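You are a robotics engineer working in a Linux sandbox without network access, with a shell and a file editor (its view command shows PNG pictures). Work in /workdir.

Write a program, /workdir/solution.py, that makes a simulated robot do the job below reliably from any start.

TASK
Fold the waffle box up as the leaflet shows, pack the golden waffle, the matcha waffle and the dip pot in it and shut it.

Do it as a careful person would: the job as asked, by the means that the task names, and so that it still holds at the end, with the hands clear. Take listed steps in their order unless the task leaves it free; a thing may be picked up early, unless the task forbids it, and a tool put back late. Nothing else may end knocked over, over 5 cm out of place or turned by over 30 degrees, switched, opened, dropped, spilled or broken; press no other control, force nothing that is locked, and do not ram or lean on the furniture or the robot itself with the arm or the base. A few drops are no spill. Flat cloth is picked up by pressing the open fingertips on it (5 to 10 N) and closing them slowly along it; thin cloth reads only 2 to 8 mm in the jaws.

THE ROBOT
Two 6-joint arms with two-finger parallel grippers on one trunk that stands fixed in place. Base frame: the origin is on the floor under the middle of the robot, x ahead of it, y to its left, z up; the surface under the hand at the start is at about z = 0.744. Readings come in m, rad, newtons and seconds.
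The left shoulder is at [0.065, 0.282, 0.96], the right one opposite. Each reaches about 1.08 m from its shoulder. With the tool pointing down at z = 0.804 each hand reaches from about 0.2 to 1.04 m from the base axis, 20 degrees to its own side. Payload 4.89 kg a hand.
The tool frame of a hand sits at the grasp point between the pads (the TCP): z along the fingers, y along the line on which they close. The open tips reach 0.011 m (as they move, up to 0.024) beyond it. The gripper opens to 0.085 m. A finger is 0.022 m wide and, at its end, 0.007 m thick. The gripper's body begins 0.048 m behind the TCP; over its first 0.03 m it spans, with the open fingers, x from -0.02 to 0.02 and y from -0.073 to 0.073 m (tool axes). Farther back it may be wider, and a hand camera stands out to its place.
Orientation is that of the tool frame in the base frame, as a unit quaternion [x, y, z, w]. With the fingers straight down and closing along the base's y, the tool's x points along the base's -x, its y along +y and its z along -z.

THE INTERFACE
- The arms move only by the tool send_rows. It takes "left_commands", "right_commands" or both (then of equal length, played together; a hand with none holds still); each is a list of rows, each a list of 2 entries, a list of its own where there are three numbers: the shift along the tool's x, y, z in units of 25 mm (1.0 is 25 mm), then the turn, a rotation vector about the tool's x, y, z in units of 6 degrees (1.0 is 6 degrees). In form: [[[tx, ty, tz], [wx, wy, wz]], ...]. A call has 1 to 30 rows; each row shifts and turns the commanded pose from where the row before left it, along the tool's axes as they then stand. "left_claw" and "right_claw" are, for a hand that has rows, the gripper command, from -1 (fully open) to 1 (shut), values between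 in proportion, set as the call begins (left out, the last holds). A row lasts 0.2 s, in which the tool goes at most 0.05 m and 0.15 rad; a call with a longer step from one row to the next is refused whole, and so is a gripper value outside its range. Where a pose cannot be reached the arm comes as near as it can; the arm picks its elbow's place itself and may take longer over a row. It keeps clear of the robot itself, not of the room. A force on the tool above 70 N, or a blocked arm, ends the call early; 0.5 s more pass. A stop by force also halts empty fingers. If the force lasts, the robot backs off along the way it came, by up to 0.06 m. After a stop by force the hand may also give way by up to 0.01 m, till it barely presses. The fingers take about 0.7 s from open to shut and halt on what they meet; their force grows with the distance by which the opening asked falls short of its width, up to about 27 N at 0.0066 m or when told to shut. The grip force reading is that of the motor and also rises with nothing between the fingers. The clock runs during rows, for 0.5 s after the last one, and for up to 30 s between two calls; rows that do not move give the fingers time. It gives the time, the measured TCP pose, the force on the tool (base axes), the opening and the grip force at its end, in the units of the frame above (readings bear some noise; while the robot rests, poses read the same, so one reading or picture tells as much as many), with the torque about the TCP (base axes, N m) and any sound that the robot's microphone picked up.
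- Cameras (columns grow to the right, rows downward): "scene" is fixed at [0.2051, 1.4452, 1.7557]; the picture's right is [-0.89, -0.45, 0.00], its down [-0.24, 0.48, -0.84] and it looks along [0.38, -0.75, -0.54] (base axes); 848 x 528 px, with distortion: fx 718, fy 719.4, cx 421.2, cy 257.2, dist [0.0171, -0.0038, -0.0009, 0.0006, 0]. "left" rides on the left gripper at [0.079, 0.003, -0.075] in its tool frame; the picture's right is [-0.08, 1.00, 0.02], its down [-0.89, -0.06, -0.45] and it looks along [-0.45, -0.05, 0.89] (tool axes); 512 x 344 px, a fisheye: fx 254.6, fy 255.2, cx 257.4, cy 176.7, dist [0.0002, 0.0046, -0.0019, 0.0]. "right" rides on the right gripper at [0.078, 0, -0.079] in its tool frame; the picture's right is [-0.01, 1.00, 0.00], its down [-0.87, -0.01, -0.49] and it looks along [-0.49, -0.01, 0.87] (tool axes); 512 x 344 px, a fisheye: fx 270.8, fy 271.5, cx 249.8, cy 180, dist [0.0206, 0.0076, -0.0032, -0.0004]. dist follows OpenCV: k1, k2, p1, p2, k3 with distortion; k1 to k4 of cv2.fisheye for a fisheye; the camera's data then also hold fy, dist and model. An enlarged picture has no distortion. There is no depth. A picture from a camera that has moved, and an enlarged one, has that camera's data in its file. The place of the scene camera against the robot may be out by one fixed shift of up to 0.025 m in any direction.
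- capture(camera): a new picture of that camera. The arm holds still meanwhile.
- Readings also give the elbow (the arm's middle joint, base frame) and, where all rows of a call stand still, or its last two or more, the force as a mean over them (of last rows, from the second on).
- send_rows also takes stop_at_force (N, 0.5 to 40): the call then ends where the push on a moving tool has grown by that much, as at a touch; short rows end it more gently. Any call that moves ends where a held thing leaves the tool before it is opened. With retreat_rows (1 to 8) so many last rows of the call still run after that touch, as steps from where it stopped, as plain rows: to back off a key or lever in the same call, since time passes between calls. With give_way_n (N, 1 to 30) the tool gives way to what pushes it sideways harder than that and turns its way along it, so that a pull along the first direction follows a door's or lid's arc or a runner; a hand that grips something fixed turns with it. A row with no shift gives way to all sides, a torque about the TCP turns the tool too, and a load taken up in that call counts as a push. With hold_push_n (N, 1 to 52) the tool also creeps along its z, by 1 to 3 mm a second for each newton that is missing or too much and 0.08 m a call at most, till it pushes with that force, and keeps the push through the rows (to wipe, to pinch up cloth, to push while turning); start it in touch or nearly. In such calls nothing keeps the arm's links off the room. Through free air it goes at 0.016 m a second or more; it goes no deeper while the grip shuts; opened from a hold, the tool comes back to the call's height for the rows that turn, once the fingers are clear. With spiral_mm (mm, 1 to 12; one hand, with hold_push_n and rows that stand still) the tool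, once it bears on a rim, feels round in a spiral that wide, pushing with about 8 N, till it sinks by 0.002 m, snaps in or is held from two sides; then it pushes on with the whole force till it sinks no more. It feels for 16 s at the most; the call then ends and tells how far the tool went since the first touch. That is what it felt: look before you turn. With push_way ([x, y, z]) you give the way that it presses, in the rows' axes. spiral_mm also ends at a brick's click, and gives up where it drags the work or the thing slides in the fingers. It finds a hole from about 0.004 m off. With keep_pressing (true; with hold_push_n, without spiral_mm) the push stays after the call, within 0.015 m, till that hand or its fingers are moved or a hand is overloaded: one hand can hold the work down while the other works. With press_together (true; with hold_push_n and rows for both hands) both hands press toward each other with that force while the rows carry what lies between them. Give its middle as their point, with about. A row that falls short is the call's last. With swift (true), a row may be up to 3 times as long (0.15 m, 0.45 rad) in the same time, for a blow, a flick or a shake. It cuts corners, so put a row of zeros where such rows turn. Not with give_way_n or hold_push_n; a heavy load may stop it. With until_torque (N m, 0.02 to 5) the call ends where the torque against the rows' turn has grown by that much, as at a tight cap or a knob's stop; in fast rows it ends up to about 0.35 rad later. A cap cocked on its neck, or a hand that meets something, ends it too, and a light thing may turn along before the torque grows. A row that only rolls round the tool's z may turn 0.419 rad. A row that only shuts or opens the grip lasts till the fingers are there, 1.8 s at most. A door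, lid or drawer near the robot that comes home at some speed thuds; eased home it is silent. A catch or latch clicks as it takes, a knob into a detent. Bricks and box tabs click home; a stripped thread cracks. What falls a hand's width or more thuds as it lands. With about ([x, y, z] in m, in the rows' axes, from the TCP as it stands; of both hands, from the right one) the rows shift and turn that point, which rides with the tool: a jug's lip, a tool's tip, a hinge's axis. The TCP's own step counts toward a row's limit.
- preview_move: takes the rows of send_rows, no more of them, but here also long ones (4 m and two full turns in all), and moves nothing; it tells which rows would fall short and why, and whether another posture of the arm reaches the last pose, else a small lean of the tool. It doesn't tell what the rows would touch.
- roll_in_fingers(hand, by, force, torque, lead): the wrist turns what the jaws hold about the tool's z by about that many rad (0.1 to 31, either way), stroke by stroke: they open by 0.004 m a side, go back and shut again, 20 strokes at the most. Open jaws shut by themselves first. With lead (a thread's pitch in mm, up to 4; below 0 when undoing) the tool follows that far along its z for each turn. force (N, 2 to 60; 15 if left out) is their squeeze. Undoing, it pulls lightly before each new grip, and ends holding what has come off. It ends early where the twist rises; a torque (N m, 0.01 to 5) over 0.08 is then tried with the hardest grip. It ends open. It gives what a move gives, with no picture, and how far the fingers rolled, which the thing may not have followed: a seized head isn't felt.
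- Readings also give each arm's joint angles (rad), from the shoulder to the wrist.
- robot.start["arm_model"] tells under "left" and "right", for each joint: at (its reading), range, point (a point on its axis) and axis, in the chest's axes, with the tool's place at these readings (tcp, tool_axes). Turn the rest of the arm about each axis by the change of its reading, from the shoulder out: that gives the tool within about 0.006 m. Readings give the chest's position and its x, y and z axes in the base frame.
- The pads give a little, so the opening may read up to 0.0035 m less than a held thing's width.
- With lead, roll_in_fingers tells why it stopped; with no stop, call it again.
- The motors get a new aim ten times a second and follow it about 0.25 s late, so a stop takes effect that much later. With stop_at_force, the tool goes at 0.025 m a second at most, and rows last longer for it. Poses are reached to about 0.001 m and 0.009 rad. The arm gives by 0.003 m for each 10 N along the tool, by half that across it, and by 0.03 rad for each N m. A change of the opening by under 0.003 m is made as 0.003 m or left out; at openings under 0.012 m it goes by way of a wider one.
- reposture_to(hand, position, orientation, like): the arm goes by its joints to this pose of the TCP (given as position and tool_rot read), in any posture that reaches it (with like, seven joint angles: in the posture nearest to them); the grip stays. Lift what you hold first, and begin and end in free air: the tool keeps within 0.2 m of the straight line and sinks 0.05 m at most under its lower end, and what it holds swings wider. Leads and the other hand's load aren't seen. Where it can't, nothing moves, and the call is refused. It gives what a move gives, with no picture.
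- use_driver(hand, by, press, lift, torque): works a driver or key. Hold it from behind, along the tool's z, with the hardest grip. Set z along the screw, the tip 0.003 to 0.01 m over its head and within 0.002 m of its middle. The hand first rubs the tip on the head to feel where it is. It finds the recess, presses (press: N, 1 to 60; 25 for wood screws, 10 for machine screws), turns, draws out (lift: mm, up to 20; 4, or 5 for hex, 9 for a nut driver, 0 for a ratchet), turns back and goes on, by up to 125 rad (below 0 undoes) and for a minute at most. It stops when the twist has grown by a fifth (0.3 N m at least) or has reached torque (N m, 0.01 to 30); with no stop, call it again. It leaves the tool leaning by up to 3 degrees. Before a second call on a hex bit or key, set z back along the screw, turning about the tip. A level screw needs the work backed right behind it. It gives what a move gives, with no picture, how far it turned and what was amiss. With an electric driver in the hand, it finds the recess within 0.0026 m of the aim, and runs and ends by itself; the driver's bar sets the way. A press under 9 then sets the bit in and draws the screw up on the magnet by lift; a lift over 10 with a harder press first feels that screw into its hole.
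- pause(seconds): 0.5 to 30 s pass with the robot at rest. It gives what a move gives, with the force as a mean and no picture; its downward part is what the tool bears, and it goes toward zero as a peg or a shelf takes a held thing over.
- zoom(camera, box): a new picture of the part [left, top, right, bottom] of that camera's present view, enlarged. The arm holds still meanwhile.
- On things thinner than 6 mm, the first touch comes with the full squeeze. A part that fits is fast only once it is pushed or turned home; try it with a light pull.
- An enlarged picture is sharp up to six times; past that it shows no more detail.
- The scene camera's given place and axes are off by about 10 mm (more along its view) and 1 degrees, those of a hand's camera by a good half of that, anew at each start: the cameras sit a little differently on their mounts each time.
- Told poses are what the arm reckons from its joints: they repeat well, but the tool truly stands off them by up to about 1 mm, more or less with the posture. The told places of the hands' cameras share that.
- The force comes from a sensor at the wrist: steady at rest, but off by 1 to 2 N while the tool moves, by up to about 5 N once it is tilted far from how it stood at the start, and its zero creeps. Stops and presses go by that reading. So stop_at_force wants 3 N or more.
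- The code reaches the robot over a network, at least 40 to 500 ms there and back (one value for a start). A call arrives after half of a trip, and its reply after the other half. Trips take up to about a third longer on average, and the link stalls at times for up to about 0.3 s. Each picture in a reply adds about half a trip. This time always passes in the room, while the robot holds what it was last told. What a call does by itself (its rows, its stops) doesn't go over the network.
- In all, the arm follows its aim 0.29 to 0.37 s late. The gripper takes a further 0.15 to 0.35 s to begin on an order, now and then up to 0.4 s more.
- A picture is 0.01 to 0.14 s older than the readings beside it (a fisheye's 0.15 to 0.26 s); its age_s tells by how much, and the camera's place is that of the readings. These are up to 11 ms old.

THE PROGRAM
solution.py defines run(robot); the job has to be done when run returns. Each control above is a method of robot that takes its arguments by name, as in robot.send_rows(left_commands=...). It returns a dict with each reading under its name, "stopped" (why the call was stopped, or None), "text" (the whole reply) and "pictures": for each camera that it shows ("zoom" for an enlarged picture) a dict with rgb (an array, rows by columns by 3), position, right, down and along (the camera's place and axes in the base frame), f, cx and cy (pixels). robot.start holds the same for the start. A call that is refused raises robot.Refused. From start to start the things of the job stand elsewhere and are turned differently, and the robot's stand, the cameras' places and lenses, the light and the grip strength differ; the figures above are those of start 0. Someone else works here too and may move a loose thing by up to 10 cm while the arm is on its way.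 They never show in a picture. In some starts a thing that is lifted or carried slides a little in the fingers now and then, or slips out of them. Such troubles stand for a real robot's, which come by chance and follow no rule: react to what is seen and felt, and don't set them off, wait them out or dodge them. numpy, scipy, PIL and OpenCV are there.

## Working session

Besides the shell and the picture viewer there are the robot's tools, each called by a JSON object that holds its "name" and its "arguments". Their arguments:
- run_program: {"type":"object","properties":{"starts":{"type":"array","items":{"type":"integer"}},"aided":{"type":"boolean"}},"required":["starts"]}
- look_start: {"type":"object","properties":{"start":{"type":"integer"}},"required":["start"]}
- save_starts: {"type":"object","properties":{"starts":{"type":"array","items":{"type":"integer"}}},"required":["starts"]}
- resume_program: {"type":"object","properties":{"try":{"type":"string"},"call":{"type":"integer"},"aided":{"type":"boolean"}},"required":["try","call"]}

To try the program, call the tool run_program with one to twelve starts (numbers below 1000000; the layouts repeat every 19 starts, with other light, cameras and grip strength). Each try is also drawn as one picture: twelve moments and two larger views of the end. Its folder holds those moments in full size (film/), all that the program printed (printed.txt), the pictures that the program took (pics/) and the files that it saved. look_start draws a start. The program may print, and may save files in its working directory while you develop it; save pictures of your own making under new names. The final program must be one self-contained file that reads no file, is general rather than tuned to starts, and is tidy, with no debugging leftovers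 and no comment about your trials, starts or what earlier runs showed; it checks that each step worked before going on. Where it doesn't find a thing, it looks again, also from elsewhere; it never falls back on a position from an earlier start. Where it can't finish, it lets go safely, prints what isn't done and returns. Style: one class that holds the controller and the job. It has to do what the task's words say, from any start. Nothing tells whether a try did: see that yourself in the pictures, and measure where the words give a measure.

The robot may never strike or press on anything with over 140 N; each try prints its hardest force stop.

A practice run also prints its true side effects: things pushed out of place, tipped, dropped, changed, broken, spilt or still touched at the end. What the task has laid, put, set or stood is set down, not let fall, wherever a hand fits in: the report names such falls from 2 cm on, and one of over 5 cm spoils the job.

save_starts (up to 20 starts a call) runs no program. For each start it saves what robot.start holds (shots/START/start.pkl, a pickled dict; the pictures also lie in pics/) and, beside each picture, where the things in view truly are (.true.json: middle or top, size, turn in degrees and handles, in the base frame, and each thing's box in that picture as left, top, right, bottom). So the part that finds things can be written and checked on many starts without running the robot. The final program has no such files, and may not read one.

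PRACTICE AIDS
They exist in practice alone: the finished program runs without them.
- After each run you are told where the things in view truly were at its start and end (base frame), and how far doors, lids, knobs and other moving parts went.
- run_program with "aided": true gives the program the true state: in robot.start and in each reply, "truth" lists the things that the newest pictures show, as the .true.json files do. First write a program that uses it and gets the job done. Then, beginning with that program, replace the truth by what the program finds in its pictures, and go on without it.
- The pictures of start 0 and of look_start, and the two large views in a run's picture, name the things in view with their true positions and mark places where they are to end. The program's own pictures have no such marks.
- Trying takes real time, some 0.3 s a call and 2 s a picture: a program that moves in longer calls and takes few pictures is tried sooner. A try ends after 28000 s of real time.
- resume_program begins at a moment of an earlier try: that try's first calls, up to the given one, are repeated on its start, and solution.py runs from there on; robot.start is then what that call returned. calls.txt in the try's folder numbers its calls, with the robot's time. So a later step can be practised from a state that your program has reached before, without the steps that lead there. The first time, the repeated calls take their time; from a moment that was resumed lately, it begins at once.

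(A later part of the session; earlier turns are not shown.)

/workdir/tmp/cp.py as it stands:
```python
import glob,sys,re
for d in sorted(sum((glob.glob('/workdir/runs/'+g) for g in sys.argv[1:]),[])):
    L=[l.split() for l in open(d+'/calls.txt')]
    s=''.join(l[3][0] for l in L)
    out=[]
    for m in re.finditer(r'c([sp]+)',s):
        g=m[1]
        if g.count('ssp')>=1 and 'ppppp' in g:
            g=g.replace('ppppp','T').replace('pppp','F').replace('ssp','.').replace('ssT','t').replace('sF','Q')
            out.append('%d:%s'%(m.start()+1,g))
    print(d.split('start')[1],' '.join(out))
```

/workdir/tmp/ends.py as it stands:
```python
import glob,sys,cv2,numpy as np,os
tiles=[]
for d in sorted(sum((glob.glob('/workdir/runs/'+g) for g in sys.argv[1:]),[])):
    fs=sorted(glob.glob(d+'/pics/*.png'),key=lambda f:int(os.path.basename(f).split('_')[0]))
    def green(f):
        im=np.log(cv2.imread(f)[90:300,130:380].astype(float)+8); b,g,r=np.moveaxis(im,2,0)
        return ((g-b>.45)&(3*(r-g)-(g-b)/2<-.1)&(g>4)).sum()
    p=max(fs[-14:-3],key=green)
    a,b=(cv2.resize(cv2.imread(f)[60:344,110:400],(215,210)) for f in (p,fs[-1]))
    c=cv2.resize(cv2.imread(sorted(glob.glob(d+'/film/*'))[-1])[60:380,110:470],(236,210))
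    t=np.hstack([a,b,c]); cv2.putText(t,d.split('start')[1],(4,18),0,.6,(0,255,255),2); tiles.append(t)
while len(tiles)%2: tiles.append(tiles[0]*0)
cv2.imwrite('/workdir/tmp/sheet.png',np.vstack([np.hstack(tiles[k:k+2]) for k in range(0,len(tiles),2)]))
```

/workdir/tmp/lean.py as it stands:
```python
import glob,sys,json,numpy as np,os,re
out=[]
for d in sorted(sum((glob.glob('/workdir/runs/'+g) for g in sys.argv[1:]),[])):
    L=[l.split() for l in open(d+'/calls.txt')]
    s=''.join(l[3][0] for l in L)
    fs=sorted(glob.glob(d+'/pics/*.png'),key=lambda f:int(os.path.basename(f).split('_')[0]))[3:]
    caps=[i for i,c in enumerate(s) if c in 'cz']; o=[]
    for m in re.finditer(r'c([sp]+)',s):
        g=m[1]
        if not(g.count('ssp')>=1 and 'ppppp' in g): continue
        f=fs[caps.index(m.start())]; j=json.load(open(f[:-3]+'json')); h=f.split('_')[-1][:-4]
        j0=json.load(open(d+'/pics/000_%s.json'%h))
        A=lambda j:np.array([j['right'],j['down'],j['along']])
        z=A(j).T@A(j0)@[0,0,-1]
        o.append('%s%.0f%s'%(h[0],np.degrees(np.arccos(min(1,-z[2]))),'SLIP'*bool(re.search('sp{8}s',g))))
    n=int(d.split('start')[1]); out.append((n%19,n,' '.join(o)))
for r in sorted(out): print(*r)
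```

{"name": "run_program", "arguments": {"starts": [220,224,229,230,231,232,233,234,235,236,237,238]}}

```text
start 220: the program ran to its end; ended at 2166 s after 812 calls; force stops 0; side effects: none; picture: runs/087_start220/film.png
truly, at the start (base frame, m): waffle box middle [0.76, 0.197, 0.735], turned 12.0 degrees; golden waffle middle [0.673, -0.162, 0.743], turned 104.0 degrees; waffle box inside top [0.76, 0.199, 0.736], turned 12.0 degrees; matcha waffle middle [0.763, -0.077, 0.743], turned 111.0 degrees; dip pot middle [1.067, -0.292, 0.745], turned -13.0 degrees; waffle box left back ear middle [0.624, 0.274, 0.735], turned to 0.0 degrees (shut 90.0, open 0.0); waffle box left side middle [0.645, 0.173, 0.735], turned to -0.0 degrees (shut 90.0, open 0.0); waffle box left lid wing middle [0.614, 0.376, 0.735], turned to 0.0 degrees (shut 90.0, open 0.0); waffle box left front ear middle [0.666, 0.073, 0.735], turned to -0.0 degrees (shut 90.0, open 0.0); waffle box back wall middle [0.74, 0.298, 0.735], turned to -0.0 degrees (shut 90.0, open 0.0); waffle box lid middle [0.72, 0.394, 0.735], turned to 0.0 degrees (shut 90.0, open 0.0); waffle box front wall middle [0.781, 0.096, 0.735], turned to -0.0 degrees (shut 90.0, open 0.0); waffle box wall top middle [0.787, 0.067, 0.735], turned to -0.0 degrees (shut 90.0, open 0.0); waffle box inner wall middle [0.793, 0.038, 0.735], turned to -0.0 degrees (shut 90.0, open 0.0); waffle box lid flap middle [0.701, 0.486, 0.735], turned to 0.0 degrees (shut 90.0, open 0.0); waffle box right back ear middle [0.855, 0.321, 0.735], turned to 0.0 degrees (shut 90.0, open 0.0)
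truly, at the end (base frame, m): 
truly, parts that move: waffle box left back ear turns from 90 (shut) to 0 (open) degrees: 0 at the start, -35.2 to 149.3 on the way, 89.5 at the end; waffle box left side turns from 90 (shut) to 0 (open) degrees: -0 at the start, -0 to 148.4 on the way, 90.3 at the end; waffle box left lid wing turns from 90 (shut) to 0 (open) degrees: 0 at the start, 0 to 161.7 on the way, 95.7 at the end; waffle box left front ear turns from 90 (shut) to 0 (open) degrees: -0 at the start, -35.3 to 145.1 on the way, 89.6 at the end; waffle box back wall turns from 90 (shut) to 0 (open) degrees: -0 at the start, -0 to 90.5 on the way, 87.6 at the end; waffle box lid turns from 90 (shut) to 0 (open) degrees: 0 at the start, -0.1 to 91.9 on the way, 91.9 at the end; waffle box front wall turns from 90 (shut) to 0 (open) degrees: -0 at the start, -0 to 90.6 on the way, 89.5 at the end; waffle box wall top turns from 90 (shut) to 0 (open) degrees: -0 at the start, -0 to 97.2 on the way, 81 at the end

start 224: the program ran to its end; ended at 2590 s after 1013 calls; force stops 0; side effects: none; picture: runs/087_start224/film.png
truly, at the start (base frame, m): waffle box middle [0.809, 0.232, 0.736], turned 155.0 degrees; golden waffle middle [0.966, -0.261, 0.746], turned 3.0 degrees; waffle box inside top [0.808, 0.231, 0.738], turned 155.0 degrees; matcha waffle middle [0.824, -0.238, 0.746], turned 96.0 degrees; dip pot middle [0.939, -0.057, 0.746], turned -75.0 degrees; waffle box right side middle [0.701, 0.282, 0.736], turned to 0.0 degrees (shut 90.0, open 0.0); waffle box right front ear middle [0.744, 0.375, 0.736], turned to -0.0 degrees (shut 90.0, open 0.0); waffle box right back ear middle [0.659, 0.188, 0.736], turned to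 0.0 degrees (shut 90.0, open 0.0); waffle box front wall middle [0.852, 0.326, 0.736], turned to -0.0 degrees (shut 90.0, open 0.0); waffle box back wall middle [0.766, 0.138, 0.736], turned to -0.0 degrees (shut 90.0, open 0.0); waffle box right lid wing middle [0.626, 0.091, 0.736], turned to 0.0 degrees (shut 90.0, open 0.0); waffle box wall top middle [0.864, 0.354, 0.736], turned to -0.0 degrees (shut 90.0, open 0.0); waffle box lid flap middle [0.686, -0.036, 0.736], turned to 0.0 degrees (shut 90.0, open 0.0); waffle box inner wall middle [0.876, 0.38, 0.736], turned to -0.0 degrees (shut 90.0, open 0.0); waffle box lid middle [0.725, 0.049, 0.736], turned to -0.0 degrees (shut 90.0, open 0.0); waffle box left lid wing middle [0.821, 0.002, 0.736], turned to 0.0 degrees (shut 90.0, open 0.0)
truly, at the end (base frame, m): waffle box middle [0.722, 0.3, 0.736], turned -167.0 degrees; golden waffle middle [0.78, 0.307, 0.749], turned 103.0 degrees; waffle box inside top [0.723, 0.298, 0.738], turned -167.0 degrees; matcha waffle middle [0.737, 0.298, 0.749], turned 102.0 degrees
truly, parts that move: waffle box right side turns from 90 (shut) to 0 (open) degrees: 0 at the start, 0 to 149.4 on the way, 89.9 at the end; waffle box right front ear turns from 90 (shut) to 0 (open) degrees: -0 at the start, -39 to 144.1 on the way, 89.6 at the end; waffle box right back ear turns from 90 (shut) to 0 (open) degrees: 0 at the start, -38.9 to 148.9 on the way, 89.5 at the end; waffle box front wall turns from 90 (shut) to 0 (open) degrees: -0 at the start, -0 to 90.5 on the way, 89.5 at the end; waffle box back wall turns from 90 (shut) to 0 (open) degrees: -0 at the start, -0.1 to 90.5 on the way, 87.6 at the end; waffle box right lid wing turns from 90 (shut) to 0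 (open) degrees: 0 at the start, 0 to 162.8 on the way, 93.7 at the end; waffle box wall top turns from 90 (shut) to 0 (open) degrees: -0 at the start, -0 to 97.4 on the way, 81.7 at the end; waffle box lid flap turns from 90 (shut) to 0 (open) degrees: 0 at the start, 0 to 117.5 on the way, 87 at the end

start 229: the program ran to its end; ended at 2317 s after 926 calls; force stops 0; side effects: none; picture: runs/087_start229/film.png
truly, at the start (base frame, m): waffle box middle [0.839, 0.011, 0.742], turned 169.0 degrees; golden waffle middle [0.869, -0.385, 0.75], turned -44.0 degrees; waffle box inside top [0.839, 0.009, 0.744], turned 169.0 degrees; matcha waffle middle [0.648, -0.347, 0.75], turned 113.0 degrees; dip pot middle [0.958, -0.382, 0.753], turned 70.0 degrees; waffle box right side middle [0.723, 0.034, 0.742], turned to -0.0 degrees (shut 90.0, open 0.0); waffle box right back ear middle [0.704, -0.067, 0.742], turned to 0.0 degrees (shut 90.0, open 0.0); waffle box right front ear middle [0.743, 0.134, 0.742], turned to -0.0 degrees (shut 90.0, open 0.0); waffle box right lid wing middle [0.695, -0.169, 0.742], turned to 0.0 degrees (shut 90.0, open 0.0); waffle box back wall middle [0.819, -0.09, 0.742], turned to -0.0 degrees (shut 90.0, open 0.0); waffle box lid flap middle [0.782, -0.278, 0.742], turned to 0.0 degrees (shut 90.0, open 0.0); waffle box front wall middle [0.859, 0.112, 0.742], turned to -0.0 degrees (shut 90.0, open 0.0)
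truly, at the end (base frame, m): waffle box middle [0.707, 0.164, 0.742], turned 169.0 degrees; golden waffle middle [0.759, 0.151, 0.753], turned 79.0 degrees; waffle box inside top [0.706, 0.162, 0.744], turned 169.0 degrees; matcha waffle middle [0.712, 0.162, 0.753], turned 79.0 degrees; dip pot middle [0.661, 0.171, 0.756], turned 102.0 degrees
truly, parts that move: waffle box right side turns from 90 (shut) to 0 (open) degrees: -0 at the start, -0 to 149.7 on the way, 90 at the end; waffle box right back ear turns from 90 (shut) to 0 (open) degrees: 0 at the start, -40.1 to 150.6 on the way, 89.5 at the end; waffle box right front ear turns from 90 (shut) to 0 (open) degrees: -0 at the start, -40.1 to 145.4 on the way, 89.6 at the end; waffle box right lid wing turns from 90 (shut) to 0 (open) degrees: 0 at the start, -0.1 to 161.2 on the way, 94.8 at the end; waffle box back wall turns from 90 (shut) to 0 (open) degrees: -0 at the start, -0.1 to 90.5 on the way, 87.6 at the end; waffle box lid flap turns from 90 (shut) to 0 (open) degrees: 0 at the start, 0 to 116.3 on the way, 87.1 at the end; waffle box front wall turns from 90 (shut) to 0 (open) degrees: -0 at the start, -0 to 90.5 on the way, 89.5 at the end; waffle box wall top turns from 90 (shut) to 0 (open) degrees: -0 at the start, -0 to 97.2 on the way, 80.5 at the end

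start 230: the program ran to its end; ended at 2694 s after 948 calls; force stops 0; side effects: none; picture: runs/087_start230/film.png
truly, at the start (base frame, m): waffle box middle [0.812, 0.155, 0.75], turned 7.0 degrees; golden waffle middle [1.043, 0.084, 0.758], turned -103.0 degrees; waffle box inside top [0.812, 0.157, 0.751], turned 7.0 degrees; matcha waffle middle [0.925, -0.134, 0.758], turned -170.0 degrees; dip pot middle [1.045, -0.147, 0.76], turned 116.0 degrees; waffle box left back ear middle [0.683, 0.243, 0.75], turned to 0.0 degrees (shut 90.0, open 0.0); waffle box left side middle [0.695, 0.141, 0.75], turned to -0.0 degrees (shut 90.0, open 0.0); waffle box left lid wing middle [0.681, 0.346, 0.75], turned to 0.0 degrees (shut 90.0, open 0.0); waffle box back wall middle [0.8, 0.258, 0.75], turned to -0.0 degrees (shut 90.0, open 0.0); waffle box left front ear middle [0.707, 0.039, 0.75], turned to -0.0 degrees (shut 90.0, open 0.0); waffle box lid middle [0.788, 0.355, 0.75], turned to 0.0 degrees (shut 90.0, open 0.0); waffle box lid flap middle [0.777, 0.448, 0.75], turned to 0.0 degrees (shut 90.0, open 0.0); waffle box front wall middle [0.824, 0.053, 0.75], turned to -0.0 degrees (shut 90.0, open 0.0); waffle box wall top middle [0.828, 0.023, 0.75], turned to -0.0 degrees (shut 90.0, open 0.0); waffle box right back ear middle [0.917, 0.271, 0.75], turned to 0.0 degrees (shut 90.0, open 0.0); waffle box inner wall middle [0.831, -0.006, 0.75], turned to -0.0 degrees (shut 90.0, open 0.0)
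truly, at the end (base frame, m): 
truly, parts that move: waffle box left back ear turns from 90 (shut) to 0 (open) degrees: 0 at the start, -38.7 to 150.5 on the way, 89.5 at the end; waffle box left side turns from 90 (shut) to 0 (open) degrees: -0 at the start, -0 to 149.3 on the way, 89.8 at the end; waffle box left lid wing turns from 90 (shut) to 0 (open) degrees: 0 at the start, 0 to 162.3 on the way, 96.1 at the end; waffle box back wall turns from 90 (shut) to 0 (open) degrees: -0 at the start, -0 to 90.5 on the way, 87.7 at the end; waffle box left front ear turns from 90 (shut) to 0 (open) degrees: -0 at the start, -38.8 to 145.7 on the way, 89.6 at the end; waffle box lid turns from 90 (shut) to 0 (open) degrees: 0 at the start, 0 to 93.1 on the way, 93.1 at the end; waffle box lid flap turns from 90 (shut) to 0 (open) degrees: 0 at the start, 0 to 117.8 on the way, 86.6 at the end; waffle box front wall turns from 90 (shut) to 0 (open) degrees: -0 at the start, -0.3 to 90.5 on the way, 89.5 at the end

start 231: the program ran to its end; ended at 2518 s after 872 calls; force stops 0; side effects: none; picture: runs/087_start231/film.png
truly, at the start (base frame, m): waffle box middle [0.778, -0.195, 0.75], turned -24.0 degrees; golden waffle middle [0.896, -0.475, 0.758], turned 78.0 degrees; waffle box inside top [0.778, -0.194, 0.751], turned -24.0 degrees; matcha waffle middle [0.69, -0.541, 0.758], turned 29.0 degrees; dip pot middle [0.605, -0.415, 0.76], turned 6.0 degrees; waffle box left back ear middle [0.713, -0.053, 0.75], turned to 0.0 degrees (shut 90.0, open 0.0); waffle box left side middle [0.67, -0.146, 0.75], turned to -0.0 degrees (shut 90.0, open 0.0); waffle box left lid wing middle [0.765, 0.035, 0.75], turned to 0.0 degrees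 (shut 90.0, open 0.0); waffle box left front ear middle [0.628, -0.24, 0.75], turned to -0.0 degrees (shut 90.0, open 0.0); waffle box back wall middle [0.82, -0.101, 0.75], turned to -0.0 degrees (shut 90.0, open 0.0); waffle box inner wall middle [0.71, -0.343, 0.75], turned to -0.0 degrees (shut 90.0, open 0.0); waffle box lid middle [0.861, -0.012, 0.75], turned to 0.0 degrees (shut 90.0, open 0.0); waffle box wall top middle [0.723, -0.316, 0.75], turned to -0.0 degrees (shut 90.0, open 0.0)
truly, at the end (base frame, m): 
truly, parts that move: waffle box left back ear turns from 90 (shut) to 0 (open) degrees: 0 at the start, -33.9 to 149.7 on the way, 89.5 at the end; waffle box left side turns from 90 (shut) to 0 (open) degrees: -0 at the start, -0 to 148.1 on the way, 90.3 at the end; waffle box left lid wing turns from 90 (shut) to 0 (open) degrees: 0 at the start, 0 to 160.2 on the way, 95.3 at the end; waffle box left front ear turns from 90 (shut) to 0 (open) degrees: -0 at the start, -33.9 to 144.1 on the way, 89.6 at the end; waffle box back wall turns from 90 (shut) to 0 (open) degrees: -0 at the start, -0.3 to 90.5 on the way, 87.6 at the end; waffle box inner wall turns from 90 (shut) to 0 (open) degrees: -0 at the start, -0 to 108.8 on the way, 98.2 at the end; waffle box lid turns from 90 (shut) to 0 (open) degrees: 0 at the start, 0 to 91.5 on the way, 91.5 at the end; waffle box wall top turns from 90 (shut) to 0 (open) degrees: -0 at the start, -0 to 97.6 on the way, 80.9 at the end

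start 232: the program ran to its end; ended at 2800 s after 1153 calls; force stops 0; side effects: wb plain broken; picture: runs/087_start232/film.png
truly, at the start (base frame, m): waffle box middle [0.775, 0.021, 0.743], turned -175.0 degrees; golden waffle middle [0.71, -0.399, 0.752], turned -164.0 degrees; waffle box inside top [0.775, 0.019, 0.744], turned -175.0 degrees; matcha waffle middle [0.868, -0.502, 0.752], turned 32.0 degrees; dip pot middle [0.893, -0.363, 0.754], turned -135.0 degrees; waffle box right front ear middle [0.647, 0.112, 0.743], turned to -0.0 degrees (shut 90.0, open 0.0); waffle box right side middle [0.657, 0.01, 0.743], turned to -0.0 degrees (shut 90.0, open 0.0); waffle box right back ear middle [0.667, -0.092, 0.743], turned to 0.0 degrees (shut 90.0, open 0.0); waffle box front wall middle [0.765, 0.124, 0.743], turned to -0.0 degrees (shut 90.0, open 0.0); waffle box wall top middle [0.762, 0.154, 0.743], turned to -0.0 degrees (shut 90.0, open 0.0); waffle box inner wall middle [0.759, 0.183, 0.743], turned to -0.0 degrees (shut 90.0, open 0.0); waffle box back wall middle [0.785, -0.082, 0.743], turned to -0.0 degrees (shut 90.0, open 0.0); waffle box right lid wing middle [0.687, -0.193, 0.743], turned to 0.0 degrees (shut 90.0, open 0.0); waffle box lid flap middle [0.803, -0.272, 0.743], turned to 0.0 degrees (shut 90.0, open 0.0); waffle box left front ear middle [0.882, 0.134, 0.743], turned to -0.0 degrees (shut 90.0, open 0.0)
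truly, at the end (base frame, m): waffle box middle [0.719, 0.124, 0.743], turned 168.0 degrees; golden waffle middle [0.772, 0.105, 0.755], turned -102.0 degrees; waffle box inside top [0.719, 0.122, 0.744], turned 168.0 degrees; matcha waffle middle [0.724, 0.12, 0.755], turned 79.0 degrees; dip pot middle [0.667, 0.132, 0.757], turned -116.0 degrees
truly, parts that move: waffle box right front ear turns from 90 (shut) to 0 (open) degrees: -0 at the start, -30 to 145.9 on the way, 89.6 at the end; waffle box right side turns from 90 (shut) to 0 (open) degrees: -0 at the start, -0 to 147.3 on the way, 90.2 at the end; waffle box right back ear turns from 90 (shut) to 0 (open) degrees: 0 at the start, -29.9 to 150.8 on the way, 89.5 at the end; waffle box front wall turns from 90 (shut) to 0 (open) degrees: -0 at the start, -0 to 90.5 on the way, 89.5 at the end; waffle box wall top turns from 90 (shut) to 0 (open) degrees: -0 at the start, -0 to 97 on the way, 82.2 at the end; waffle box inner wall turns from 90 (shut) to 0 (open) degrees: -0 at the start, -0 to 109.1 on the way, 96.9 at the end; waffle box back wall turns from 90 (shut) to 0 (open) degrees: -0 at the start, -0.1 to 90.5 on the way, 87.6 at the end; waffle box right lid wing turns from 90 (shut) to 0 (open) degrees: 0 at the start, 0 to 161.4 on the way, 94.9 at the end

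start 233: the program ran to its end; ended at 2549 s after 893 calls; force stops 0; side effects: none; picture: runs/087_start233/film.png
truly, at the start (base frame, m): waffle box middle [0.829, 0.152, 0.736], turned 31.0 degrees; golden waffle middle [0.919, -0.219, 0.743], turned 135.0 degrees; waffle box inside top [0.828, 0.154, 0.737], turned 31.0 degrees; matcha waffle middle [1.05, -0.296, 0.743], turned -68.0 degrees; dip pot middle [0.763, -0.253, 0.746], turned 42.0 degrees; waffle box left back ear middle [0.675, 0.181, 0.736], turned to 0.0 degrees (shut 90.0, open 0.0); waffle box left lid wing middle [0.633, 0.274, 0.736], turned to 0.0 degrees (shut 90.0, open 0.0); waffle box left side middle [0.727, 0.092, 0.736], turned to -0.0 degrees (shut 90.0, open 0.0); waffle box lid middle [0.726, 0.326, 0.736], turned to 0.0 degrees (shut 90.0, open 0.0); waffle box back wall middle [0.776, 0.241, 0.736], turned to -0.0 degrees (shut 90.0, open 0.0); waffle box lid flap middle [0.679, 0.406, 0.736], turned to 0.0 degrees (shut 90.0, open 0.0); waffle box left front ear middle [0.779, 0.004, 0.736], turned to -0.0 degrees (shut 90.0, open 0.0); waffle box front wall middle [0.881, 0.063, 0.736], turned to -0.0 degrees (shut 90.0, open 0.0); waffle box right lid wing middle [0.817, 0.383, 0.736], turned to 0.0 degrees (shut 90.0, open 0.0); waffle box right back ear middle [0.878, 0.301, 0.736], turned to 0.0 degrees (shut 90.0, open 0.0)
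truly, at the end (base frame, m): 
truly, parts that move: waffle box left back ear turns from 90 (shut) to 0 (open) degrees: 0 at the start, -36.2 to 149.6 on the way, 89.5 at the end; waffle box left lid wing turns from 90 (shut) to 0 (open) degrees: 0 at the start, -0.5 to 161.8 on the way, 95.8 at the end; waffle box left side turns from 90 (shut) to 0 (open) degrees: -0 at the start, -0 to 148.7 on the way, 90.4 at the end; waffle box lid turns from 90 (shut) to 0 (open) degrees: 0 at the start, -0.1 to 92.2 on the way, 92.2 at the end; waffle box back wall turns from 90 (shut) to 0 (open) degrees: -0 at the start, -0 to 90.5 on the way, 87.6 at the end; waffle box lid flap turns from 90 (shut) to 0 (open) degrees: 0 at the start, 0 to 121.5 on the way, 87.6 at the end; waffle box left front ear turns from 90 (shut) to 0 (open) degrees: -0 at the start, -36.3 to 143.5 on the way, 89.6 at the end; waffle box front wall turns from 90 (shut) to 0 (open) degrees: -0 at the start, -0 to 90.7 on the way, 89.5 at the end

start 234: the program ran to its end; ended at 2437 s after 781 calls; force stops 0; side effects: none; picture: runs/087_start234/film.png
truly, at the start (base frame, m): waffle box middle [0.777, 0.012, 0.733], turned -2.0 degrees; golden waffle middle [0.903, -0.308, 0.742], turned -7.0 degrees; waffle box inside top [0.777, 0.014, 0.735], turned -2.0 degrees; matcha waffle middle [0.721, -0.436, 0.742], turned 64.0 degrees; dip pot middle [0.868, -0.399, 0.745], turned 68.0 degrees; waffle box left back ear middle [0.663, 0.119, 0.733], turned to 0.0 degrees (shut 90.0, open 0.0); waffle box left side middle [0.659, 0.017, 0.733], turned to -0.0 degrees (shut 90.0, open 0.0); waffle box left lid wing middle [0.678, 0.22, 0.733], turned to 0.0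 degrees (shut 90.0, open 0.0); waffle box left front ear middle [0.655, -0.086, 0.733], turned to -0.0 degrees (shut 90.0, open 0.0); waffle box back wall middle [0.781, 0.115, 0.733], turned to -0.0 degrees (shut 90.0, open 0.0); waffle box lid middle [0.785, 0.213, 0.733], turned to 0.0 degrees (shut 90.0, open 0.0); waffle box front wall middle [0.772, -0.091, 0.733], turned to -0.0 degrees (shut 90.0, open 0.0); waffle box inner wall middle [0.77, -0.151, 0.733], turned to -0.0 degrees (shut 90.0, open 0.0); waffle box wall top middle [0.771, -0.121, 0.733], turned to -0.0 degrees (shut 90.0, open 0.0); waffle box lid flap middle [0.788, 0.306, 0.733], turned to 0.0 degrees (shut 90.0, open 0.0)
truly, at the end (base frame, m): 
truly, parts that move: waffle box left back ear turns from 90 (shut) to 0 (open) degrees: 0 at the start, -36.6 to 149.3 on the way, 89.5 at the end; waffle box left side turns from 90 (shut) to 0 (open) degrees: -0 at the start, -0 to 148.7 on the way, 89.2 at the end; waffle box left lid wing turns from 90 (shut) to 0 (open) degrees: 0 at the start, 0 to 161.4 on the way, 95 at the end; waffle box left front ear turns from 90 (shut) to 0 (open) degrees: -0 at the start, -36.7 to 146.3 on the way, 89.6 at the end; waffle box back wall turns from 90 (shut) to 0 (open) degrees: -0 at the start, -0.2 to 90.5 on the way, 89 at the end; waffle box lid turns from 90 (shut) to 0 (open) degrees: 0 at the start, 0 to 90.8 on the way, 90.8 at the end; waffle box front wall turns from 90 (shut) to 0 (open) degrees: -0 at the start, -0 to 90.5 on the way, 89.5 at the end; waffle box inner wall turns from 90 (shut) to 0 (open) degrees: -0 at the start, -0 to 110.3 on the way, 98.3 at the end

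start 235: the program ran to its end; ended at 2413 s after 861 calls; force stops 0; side effects: none; picture: runs/087_start235/film.png
truly, at the start (base frame, m): waffle box middle [0.702, 0.353, 0.734], turned 53.0 degrees; golden waffle middle [0.917, 0.234, 0.742], turned 174.0 degrees; waffle box inside top [0.7, 0.354, 0.736], turned 53.0 degrees; matcha waffle middle [0.884, 0.067, 0.742], turned 32.0 degrees; dip pot middle [0.964, 0.033, 0.744], turned -9.0 degrees; waffle box lid middle [0.542, 0.475, 0.734], turned to 0.0 degrees (shut 90.0, open 0.0); waffle box left lid wing middle [0.474, 0.392, 0.734], turned to 0.0 degrees (shut 90.0, open 0.0); waffle box lid flap middle [0.468, 0.532, 0.734], turned to 0.0 degrees (shut 90.0, open 0.0); waffle box back wall middle [0.62, 0.416, 0.734], turned to -0.0 degrees (shut 90.0, open 0.0); waffle box left back ear middle [0.549, 0.321, 0.734], turned to 0.0 degrees (shut 90.0, open 0.0); waffle box right lid wing middle [0.604, 0.562, 0.734], turned to 0.0 degrees (shut 90.0, open 0.0); waffle box right back ear middle [0.692, 0.509, 0.734], turned to 0.0 degrees (shut 90.0, open 0.0); waffle box left side middle [0.63, 0.259, 0.734], turned to 0.0 degrees (shut 90.0, open 0.0); waffle box right side middle [0.773, 0.447, 0.734], turned to -0.0 degrees (shut 90.0, open 0.0); waffle box left front ear middle [0.712, 0.197, 0.734], turned to -0.0 degrees (shut 90.0, open 0.0); waffle box front wall middle [0.784, 0.29, 0.734], turned to -0.0 degrees (shut 90.0, open 0.0)
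truly, at the end (base frame, m): 
truly, parts that move: waffle box lid turns from 90 (shut) to 0 (open) degrees: 0 at the start, -0.1 to 93.4 on the way, 93.4 at the end; waffle box left lid wing turns from 90 (shut) to 0 (open) degrees: 0 at the start, 0 to 162.3 on the way, 96.1 at the end; waffle box lid flap turns from 90 (shut) to 0 (open) degrees: 0 at the start, 0 to 118.2 on the way, 86.4 at the end; waffle box back wall turns from 90 (shut) to 0 (open) degrees: -0 at the start, -0.4 to 90.5 on the way, 87.7 at the end; waffle box left back ear turns from 90 (shut) to 0 (open) degrees: 0 at the start, -45.2 to 150.3 on the way, 89.5 at the end; waffle box right lid wing turns from 90 (shut) to 0 (open) degrees: 0 at the start, 0 to 161.1 on the way, 95.4 at the end; waffle box right back ear turns from 90 (shut) to 0 (open) degrees: 0 at the start, -40.7 to 148.8 on the way, 89.5 at the end; waffle box left side turns from 90 (shut) to 0 (open) degrees: 0 at the start, 0 to 151.2 on the way, 89.7 at the end

start 236: the program ran to its end; ended at 3065 s after 1270 calls; force stops 0; side effects: none; picture: runs/087_start236/film.png
truly, at the start (base frame, m): waffle box middle [0.786, 0.224, 0.746], turned 158.0 degrees; golden waffle middle [0.871, -0.254, 0.755], turned 86.0 degrees; waffle box inside top [0.785, 0.223, 0.748], turned 158.0 degrees; matcha waffle middle [0.767, -0.463, 0.755], turned 103.0 degrees; dip pot middle [0.854, -0.369, 0.757], turned 35.0 degrees; waffle box right back ear middle [0.638, 0.173, 0.746], turned to 0.0 degrees (shut 90.0, open 0.0); waffle box right lid wing middle [0.61, 0.074, 0.746], turned to 0.0 degrees (shut 90.0, open 0.0); waffle box right side middle [0.676, 0.268, 0.746], turned to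 0.0 degrees (shut 90.0, open 0.0); waffle box back wall middle [0.747, 0.128, 0.746], turned to -0.0 degrees (shut 90.0, open 0.0); waffle box lid middle [0.711, 0.037, 0.746], turned to -0.0 degrees (shut 90.0, open 0.0); waffle box lid flap middle [0.676, -0.049, 0.746], turned to 0.0 degrees (shut 90.0, open 0.0); waffle box right front ear middle [0.714, 0.363, 0.746], turned to -0.0 degrees (shut 90.0, open 0.0); waffle box left lid wing middle [0.809, -0.006, 0.746], turned to 0.0 degrees (shut 90.0, open 0.0); waffle box left back ear middle [0.857, 0.085, 0.746], turned to 0.0 degrees (shut 90.0, open 0.0); waffle box front wall middle [0.824, 0.32, 0.746], turned to -0.0 degrees (shut 90.0, open 0.0); waffle box left side middle [0.895, 0.18, 0.746], turned to -0.0 degrees (shut 90.0, open 0.0)
truly, at the end (base frame, m): waffle box middle [0.724, 0.202, 0.746], turned -176.0 degrees; golden waffle middle [0.781, 0.201, 0.758], turned 93.0 degrees; waffle box inside top [0.724, 0.201, 0.748], turned -176.0 degrees; matcha waffle middle [0.733, 0.198, 0.758], turned 93.0 degrees
truly, parts that move: waffle box right back ear turns from 90 (shut) to 0 (open) degrees: 0 at the start, -29.1 to 149.9 on the way, 89.5 at the end; waffle box right lid wing turns from 90 (shut) to 0 (open) degrees: 0 at the start, 0 to 160.4 on the way, 95.1 at the end; waffle box right side turns from 90 (shut) to 0 (open) degrees: 0 at the start, 0 to 147.1 on the way, 90.3 at the end; waffle box back wall turns from 90 (shut) to 0 (open) degrees: -0 at the start, -0 to 90.5 on the way, 87.6 at the end; waffle box lid turns from 90 (shut) to 0 (open) degrees: -0 at the start, -0.1 to 91.8 on the way, 91.8 at the end; waffle box lid flap turns from 90 (shut) to 0 (open) degrees: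 0 at the start, 0 to 117.6 on the way, 87.9 at the end; waffle box right front ear turns from 90 (shut) to 0 (open) degrees: -0 at the start, -29.1 to 145.7 on the way, 89.6 at the end; waffle box left lid wing turns from 90 (shut) to 0 (open) degrees: 0 at the start, 0 to 160.1 on the way, 91.7 at the end

start 237: the program ran to its end; ended at 2647 s after 930 calls; force stops 0; side effects: none; picture: runs/087_start237/film.png
truly, at the start (base frame, m): waffle box middle [0.703, 0.255, 0.742], turned 20.0 degrees; golden waffle middle [1.013, -0.119, 0.751], turned -70.0 degrees; waffle box inside top [0.703, 0.257, 0.744], turned 20.0 degrees; matcha waffle middle [0.846, -0.094, 0.751], turned 73.0 degrees; dip pot middle [0.951, 0.035, 0.752], turned 44.0 degrees; waffle box left back ear middle [0.557, 0.311, 0.742], turned to 0.0 degrees (shut 90.0, open 0.0); waffle box left side middle [0.592, 0.215, 0.742], turned to -0.0 degrees (shut 90.0, open 0.0); waffle box back wall middle [0.667, 0.352, 0.742], turned to -0.0 degrees (shut 90.0, open 0.0); waffle box left lid wing middle [0.532, 0.41, 0.742], turned to 0.0 degrees (shut 90.0, open 0.0); waffle box left front ear middle [0.628, 0.118, 0.742], turned to -0.0 degrees (shut 90.0, open 0.0); waffle box lid middle [0.634, 0.444, 0.742], turned to 0.0 degrees (shut 90.0, open 0.0); waffle box front wall middle [0.739, 0.158, 0.742], turned to -0.0 degrees (shut 90.0, open 0.0); waffle box wall top middle [0.749, 0.13, 0.742], turned to -0.0 degrees (shut 90.0, open 0.0); waffle box inner wall middle [0.759, 0.103, 0.742], turned to -0.0 degrees (shut 90.0, open 0.0); waffle box right back ear middle [0.778, 0.392, 0.742], turned to 0.0 degrees (shut 90.0, open 0.0); waffle box right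 side middle [0.814, 0.296, 0.742], turned to -0.0 degrees (shut 90.0, open 0.0)
truly, at the end (base frame, m): waffle box middle [0.714, 0.227, 0.742], turned 45.0 degrees
truly, parts that move: waffle box left back ear turns from 90 (shut) to 0 (open) degrees: 0 at the start, -31.6 to 150.4 on the way, 89.4 at the end; waffle box left side turns from 90 (shut) to 0 (open) degrees: -0 at the start, -0 to 147.6 on the way, 89.4 at the end; waffle box back wall turns from 90 (shut) to 0 (open) degrees: -0 at the start, -0 to 90.5 on the way, 87.5 at the end; waffle box left lid wing turns from 90 (shut) to 0 (open) degrees: 0 at the start, 0 to 160.4 on the way, 93.8 at the end; waffle box left front ear turns from 90 (shut) to 0 (open) degrees: -0 at the start, -31.6 to 145.1 on the way, 89.6 at the end; waffle box lid turns from 90 (shut) to 0 (open) degrees: 0 at the start, 0 to 90.9 on the way, 90.9 at the end; waffle box front wall turns from 90 (shut) to 0 (open) degrees: -0 at the start, -0 to 90.5 on the way, 89.5 at the end; waffle box wall top turns from 90 (shut) to 0 (open) degrees: -0 at the start, -0 to 95.7 on the way, 80.7 at the end

start 238: the program ran to its end; ended at 2097 s after 770 calls; force stops 0; side effects: none; picture: runs/087_start238/film.png
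truly, at the start (base frame, m): waffle box middle [0.805, 0.022, 0.734], turned 149.0 degrees; golden waffle middle [0.667, -0.356, 0.742], turned 168.0 degrees; waffle box inside top [0.804, 0.02, 0.735], turned 149.0 degrees; matcha waffle middle [0.801, -0.366, 0.742], turned 64.0 degrees; dip pot middle [0.874, -0.457, 0.743], turned -38.0 degrees; waffle box right side middle [0.704, 0.083, 0.734], turned to 0.0 degrees (shut 90.0, open 0.0); waffle box right back ear middle [0.651, -0.005, 0.734], turned to 0.0 degrees (shut 90.0, open 0.0); waffle box right front ear middle [0.757, 0.171, 0.734], turned to -0.0 degrees (shut 90.0, open 0.0); waffle box right lid wing middle [0.608, -0.098, 0.734], turned to 0.0 degrees (shut 90.0, open 0.0); waffle box lid flap middle [0.653, -0.23, 0.734], turned to 0.0 degrees (shut 90.0, open 0.0); waffle box back wall middle [0.752, -0.066, 0.734], turned to -0.0 degrees (shut 90.0, open 0.0); waffle box front wall middle [0.859, 0.11, 0.734], turned to -0.0 degrees (shut 90.0, open 0.0); waffle box wall top middle [0.874, 0.136, 0.734], turned to -0.0 degrees (shut 90.0, open 0.0); waffle box lid middle [0.701, -0.15, 0.734], turned to -0.0 degrees (shut 90.0, open 0.0); waffle box inner wall middle [0.89, 0.161, 0.734], turned to -0.0 degrees (shut 90.0, open 0.0)
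truly, at the end (base frame, m): waffle box middle [0.752, 0.105, 0.734], turned 169.0 degrees; golden waffle middle [0.804, 0.092, 0.745], turned -101.0 degrees; waffle box inside top [0.751, 0.104, 0.735], turned 169.0 degrees; matcha waffle middle [0.758, 0.1, 0.745], turned 79.0 degrees; dip pot middle [0.705, 0.111, 0.746], turned -38.0 degrees
truly, parts that move: waffle box right side turns from 90 (shut) to 0 (open) degrees: 0 at the start, 0 to 148.1 on the way, 90.3 at the end; waffle box right back ear turns from 90 (shut) to 0 (open) degrees: 0 at the start, -33.6 to 148.2 on the way, 89.5 at the end; waffle box right front ear turns from 90 (shut) to 0 (open) degrees: -0 at the start, -33.6 to 145.9 on the way, 89.6 at the end; waffle box right lid wing turns from 90 (shut) to 0 (open) degrees: 0 at the start, 0 to 159.8 on the way, 94.7 at the end; waffle box lid flap turns from 90 (shut) to 0 (open) degrees: 0 at the start, 0 to 116.1 on the way, 88 at the end; waffle box back wall turns from 90 (shut) to 0 (open) degrees: -0 at the start, -0 to 90.5 on the way, 87.6 at the end; waffle box front wall turns from 90 (shut) to 0 (open) degrees: -0 at the start, -0 to 90.6 on the way, 89.5 at the end; waffle box wall top turns from 90 (shut) to 0 (open) degrees: -0 at the start, -0 to 97.5 on the way, 80.8 at the end
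```

```bash
cd /workdir; cmp solution.py tmp/final_087.py && echo same; wc -c runs/087_start*/printed.txt | tail -13 | awk '{printf "%s ", $1}'; echo; python3 tmp/lean.py '087*'; python3 tmp/cp.py '087*' | sed -E 's/\.{4,}/…/g' | cut -c1-520; python3 tmp/ends.py '087*'
```

```text
same
0 0 0 0 0 0 0 0 0 0 0 0 0 
1 229 r20 r4 r11 r20
2 230 l4 r10 l4 r30
3 231 r11 r50 r4 r20
4 232 r20 r40 r4 r30 r1 r10
5 233 r10 l0 r40 r3 r20
6 234 r0 r11 r20
7 235 l0 l1 l11
8 236 r4 r40 r40 r40 r40 r30 r0 r21
9 237 r20 r10 l0 r4 l20
10 238 r0 r4 r20
11 220 r1 l1 r40
15 224 r30 l0 r20 l11 r20
220 443:.ssss…ttttQQss 564:.ssssss…t..tttQQs 685:ss…tQsssssssssss
224 480:.ssssssst…ttQssssssssssss 554:.ssss…tQQsss 643:.sssssss…t…tQssssssss 723:.ssss…t..ttttttttsttstsQQss 900:ss..t.tQsssssssssss
229 456:.ssssssss…t…ttttQssssssss 561:.sssss…ttQQsss 672:.ssss…t..ttttttsQQss 810:ss…tQsssssssssss
230 463:.sss…t.tQQss 571:.sssss…t…t.tQQs 663:.sssss…ttts.tsttQQs 806:ss…tttQsssssssssss
231 433:.ssssss…t..ttt.tsQQss 558:.ssssssss…t.tQssssssssss 638:.ssss…tttsQQs 767:ss…tQssssssssss
232 436:.sssssssss..t…ttttttsQsssss 539:.ssssssss..t.t...t...ttttQssssss 641:.sssss…t.tt…tttQQsss 792:.ssssssss..t…tt...tttQssssssssss 891:.ssss…tt..ttQQss 1016:ss…tttQsssssssssss
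233 410:.sssssss…ttt.tQQs 492:.sssss…tQQs 585:.sssssssss…tt...ttQssssssssssss 670:.sssss…tt..tQQss 780:ss.t...tQsssssssssss
234 467:.ssssss…tQQss 555:.ssssss…ttQQss 663:ss…ttQssssssssss
235 498:.ssss…tttQQs 589:.ssst.t.t…t.tQQss 717:ss…tttQssssssssss
236 464:.ssssss…t.ttQQsss 571:.ssssssss…tQssssss 655:.sssssss…tQssssss 739:.ssssssss…tQsssssss 814:.sssssss…tttQsssss 913:.ssst…tt.tQssssssssss 1020:.ssss…t…tstQQss 1140:ss…tQsssssssssss
237 446:.sssssssss.t.t...t..tQssssss 522:.sssss…ttttQQss 611:.ssssss…tQQs 699:.sssssss…t…tQQs 808:ss…tQsssssssss
238 437:.sssssss…t..tQQsss 535:.sssssssst..t…ttQQsss 658:ss…tQsssssssssss
```

View /workdir/tmp/sheet.png

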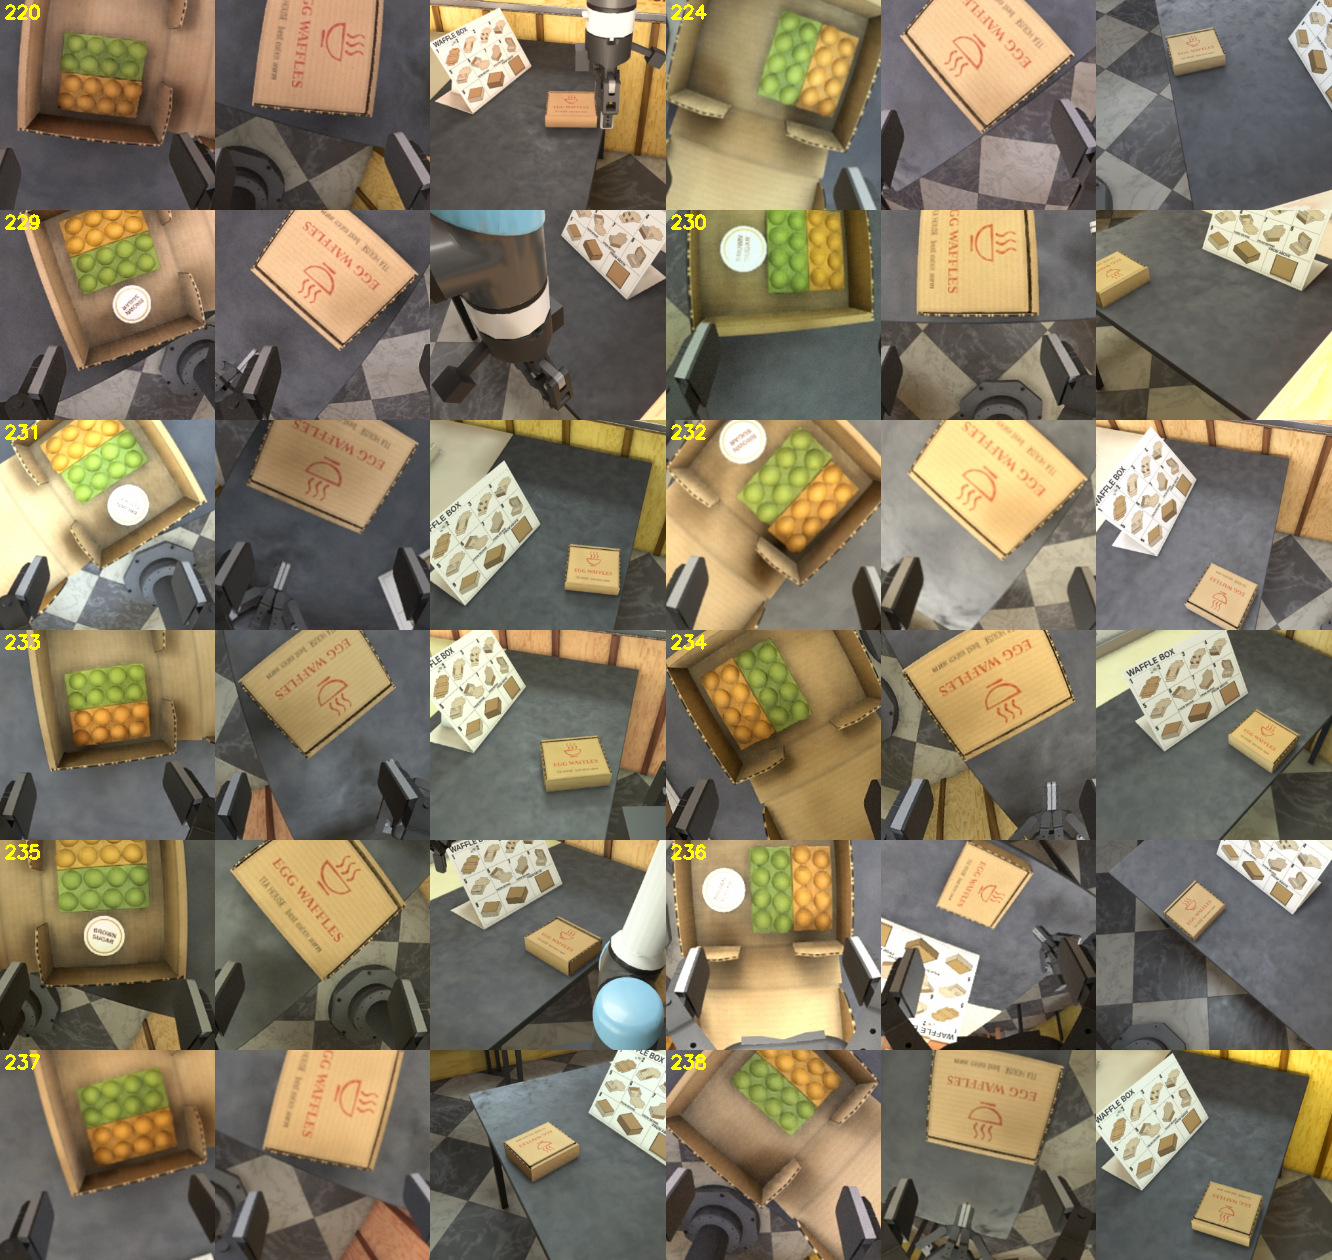

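```bash
cd /workdir && cmp solution.py tmp/final_087.py && echo same && wc -l solution.py && cat tmp/ends.py && for s in 220 224 233 234 237; do echo "== $s"; ls runs/087_start$s; ls runs/087_start$s/pics | tail -40 | tr '\n' ' '; echo; done
```

```text
same
1993 solution.py
import glob,sys,cv2,numpy as np,os
tiles=[]
for d in sorted(sum((glob.glob('/workdir/runs/'+g) for g in sys.argv[1:]),[])):
    fs=sorted(glob.glob(d+'/pics/*.png'),key=lambda f:int(os.path.basename(f).split('_')[0]))
    def green(f):
        im=np.log(cv2.imread(f)[90:300,130:380].astype(float)+8); b,g,r=np.moveaxis(im,2,0)
        return ((g-b>.45)&(3*(r-g)-(g-b)/2<-.1)&(g>4)).sum()
    p=max(fs[-14:-3],key=green)
    a,b=(cv2.resize(cv2.imread(f)[60:344,110:400],(215,210)) for f in (p,fs[-1]))
    c=cv2.resize(cv2.imread(sorted(glob.glob(d+'/film/*'))[-1])[60:380,110:470],(236,210))
    t=np.hstack([a,b,c]); cv2.putText(t,d.split('start')[1],(4,18),0,.6,(0,255,255),2); tiles.append(t)
while len(tiles)%2: tiles.append(tiles[0]*0)
cv2.imwrite('/workdir/tmp/sheet.png',np.vstack([np.hstack(tiles[k:k+2]) for k in range(0,len(tiles),2)]))
== 220
calls.txt
film
film.png
pics
printed.txt
solution.py
709_left.json 709_left.png 719_left.json 719_left.png 721_left.json 721_left.png 723_left.json 723_left.png 734_left.json 734_left.png 736_left.json 736_left.png 738_left.json 738_left.png 744_right.json 744_right.png 747_right.json 747_right.png 804_right.json 804_right.png 807_right.json 807_right.png 809_right.json 809_right.png 819_left.json 819_left.png 821_left.json 821_left.png 833_left.json 833_left.png 835_left.json 835_left.png 847_left.json 847_left.png 849_left.json 849_left.png 869_left.json 869_left.png 872_left.json 872_left.png 
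== 224
calls.txt
film
film.png
pics
printed.txt
solution.py
669_left.json 669_left.png 678_left.json 678_left.png 680_left.json 680_left.png 682_left.json 682_left.png 693_left.json 693_left.png 695_left.json 695_left.png 697_left.json 697_left.png 701_right.json 701_right.png 705_right.json 705_right.png 780_right.json 780_right.png 786_left.json 786_left.png 931_left.json 931_left.png 940_left.json 940_left.png 942_left.json 942_left.png 944_left.json 944_left.png 955_left.json 955_left.png 958_left.json 958_left.png 960_left.json 960_left.png 963_right.json 963_right.png 966_right.json 966_right.png 
== 233
calls.txt
film
film.png
pics
printed.txt
solution.py
802_right.json 802_right.png 811_right.json 811_right.png 813_right.json 813_right.png 815_right.json 815_right.png 831_left.json 831_left.png 833_left.json 833_left.png 836_left.json 836_left.png 840_right.json 840_right.png 844_right.json 844_right.png 890_right.json 890_right.png 892_right.json 892_right.png 894_right.json 894_right.png 903_left.json 903_left.png 905_left.json 905_left.png 913_left.json 913_left.png 915_left.json 915_left.png 929_left.json 929_left.png 932_left.json 932_left.png 953_left.json 953_left.png 955_left.json 955_left.png 
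== 234
calls.txt
film
film.png
pics
printed.txt
solution.py
686_right.json 686_right.png 695_right.json 695_right.png 698_right.json 698_right.png 701_right.json 701_right.png 715_left.json 715_left.png 717_left.json 717_left.png 719_left.json 719_left.png 723_right.json 723_right.png 726_right.json 726_right.png 780_right.json 780_right.png 784_right.json 784_right.png 786_right.json 786_right.png 794_left.json 794_left.png 796_left.json 796_left.png 805_left.json 805_left.png 807_left.json 807_left.png 819_left.json 819_left.png 821_left.json 821_left.png 841_left.json 841_left.png 843_left.json 843_left.png 
== 237
calls.txt
film
film.png
pics
printed.txt
solution.py
835_right.json 835_right.png 844_right.json 844_right.png 846_right.json 846_right.png 848_right.json 848_right.png 862_left.json 862_left.png 865_left.json 865_left.png 868_left.json 868_left.png 870_left.json 870_left.png 873_left.json 873_left.png 924_left.json 924_left.png 927_left.json 927_left.png 929_left.json 929_left.png 942_left.json 942_left.png 945_left.json 945_left.png 954_left.json 954_left.png 957_left.json 957_left.png 968_left.json 968_left.png 970_left.json 970_left.png 990_left.json 990_left.png 992_left.json 992_left.png 
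```

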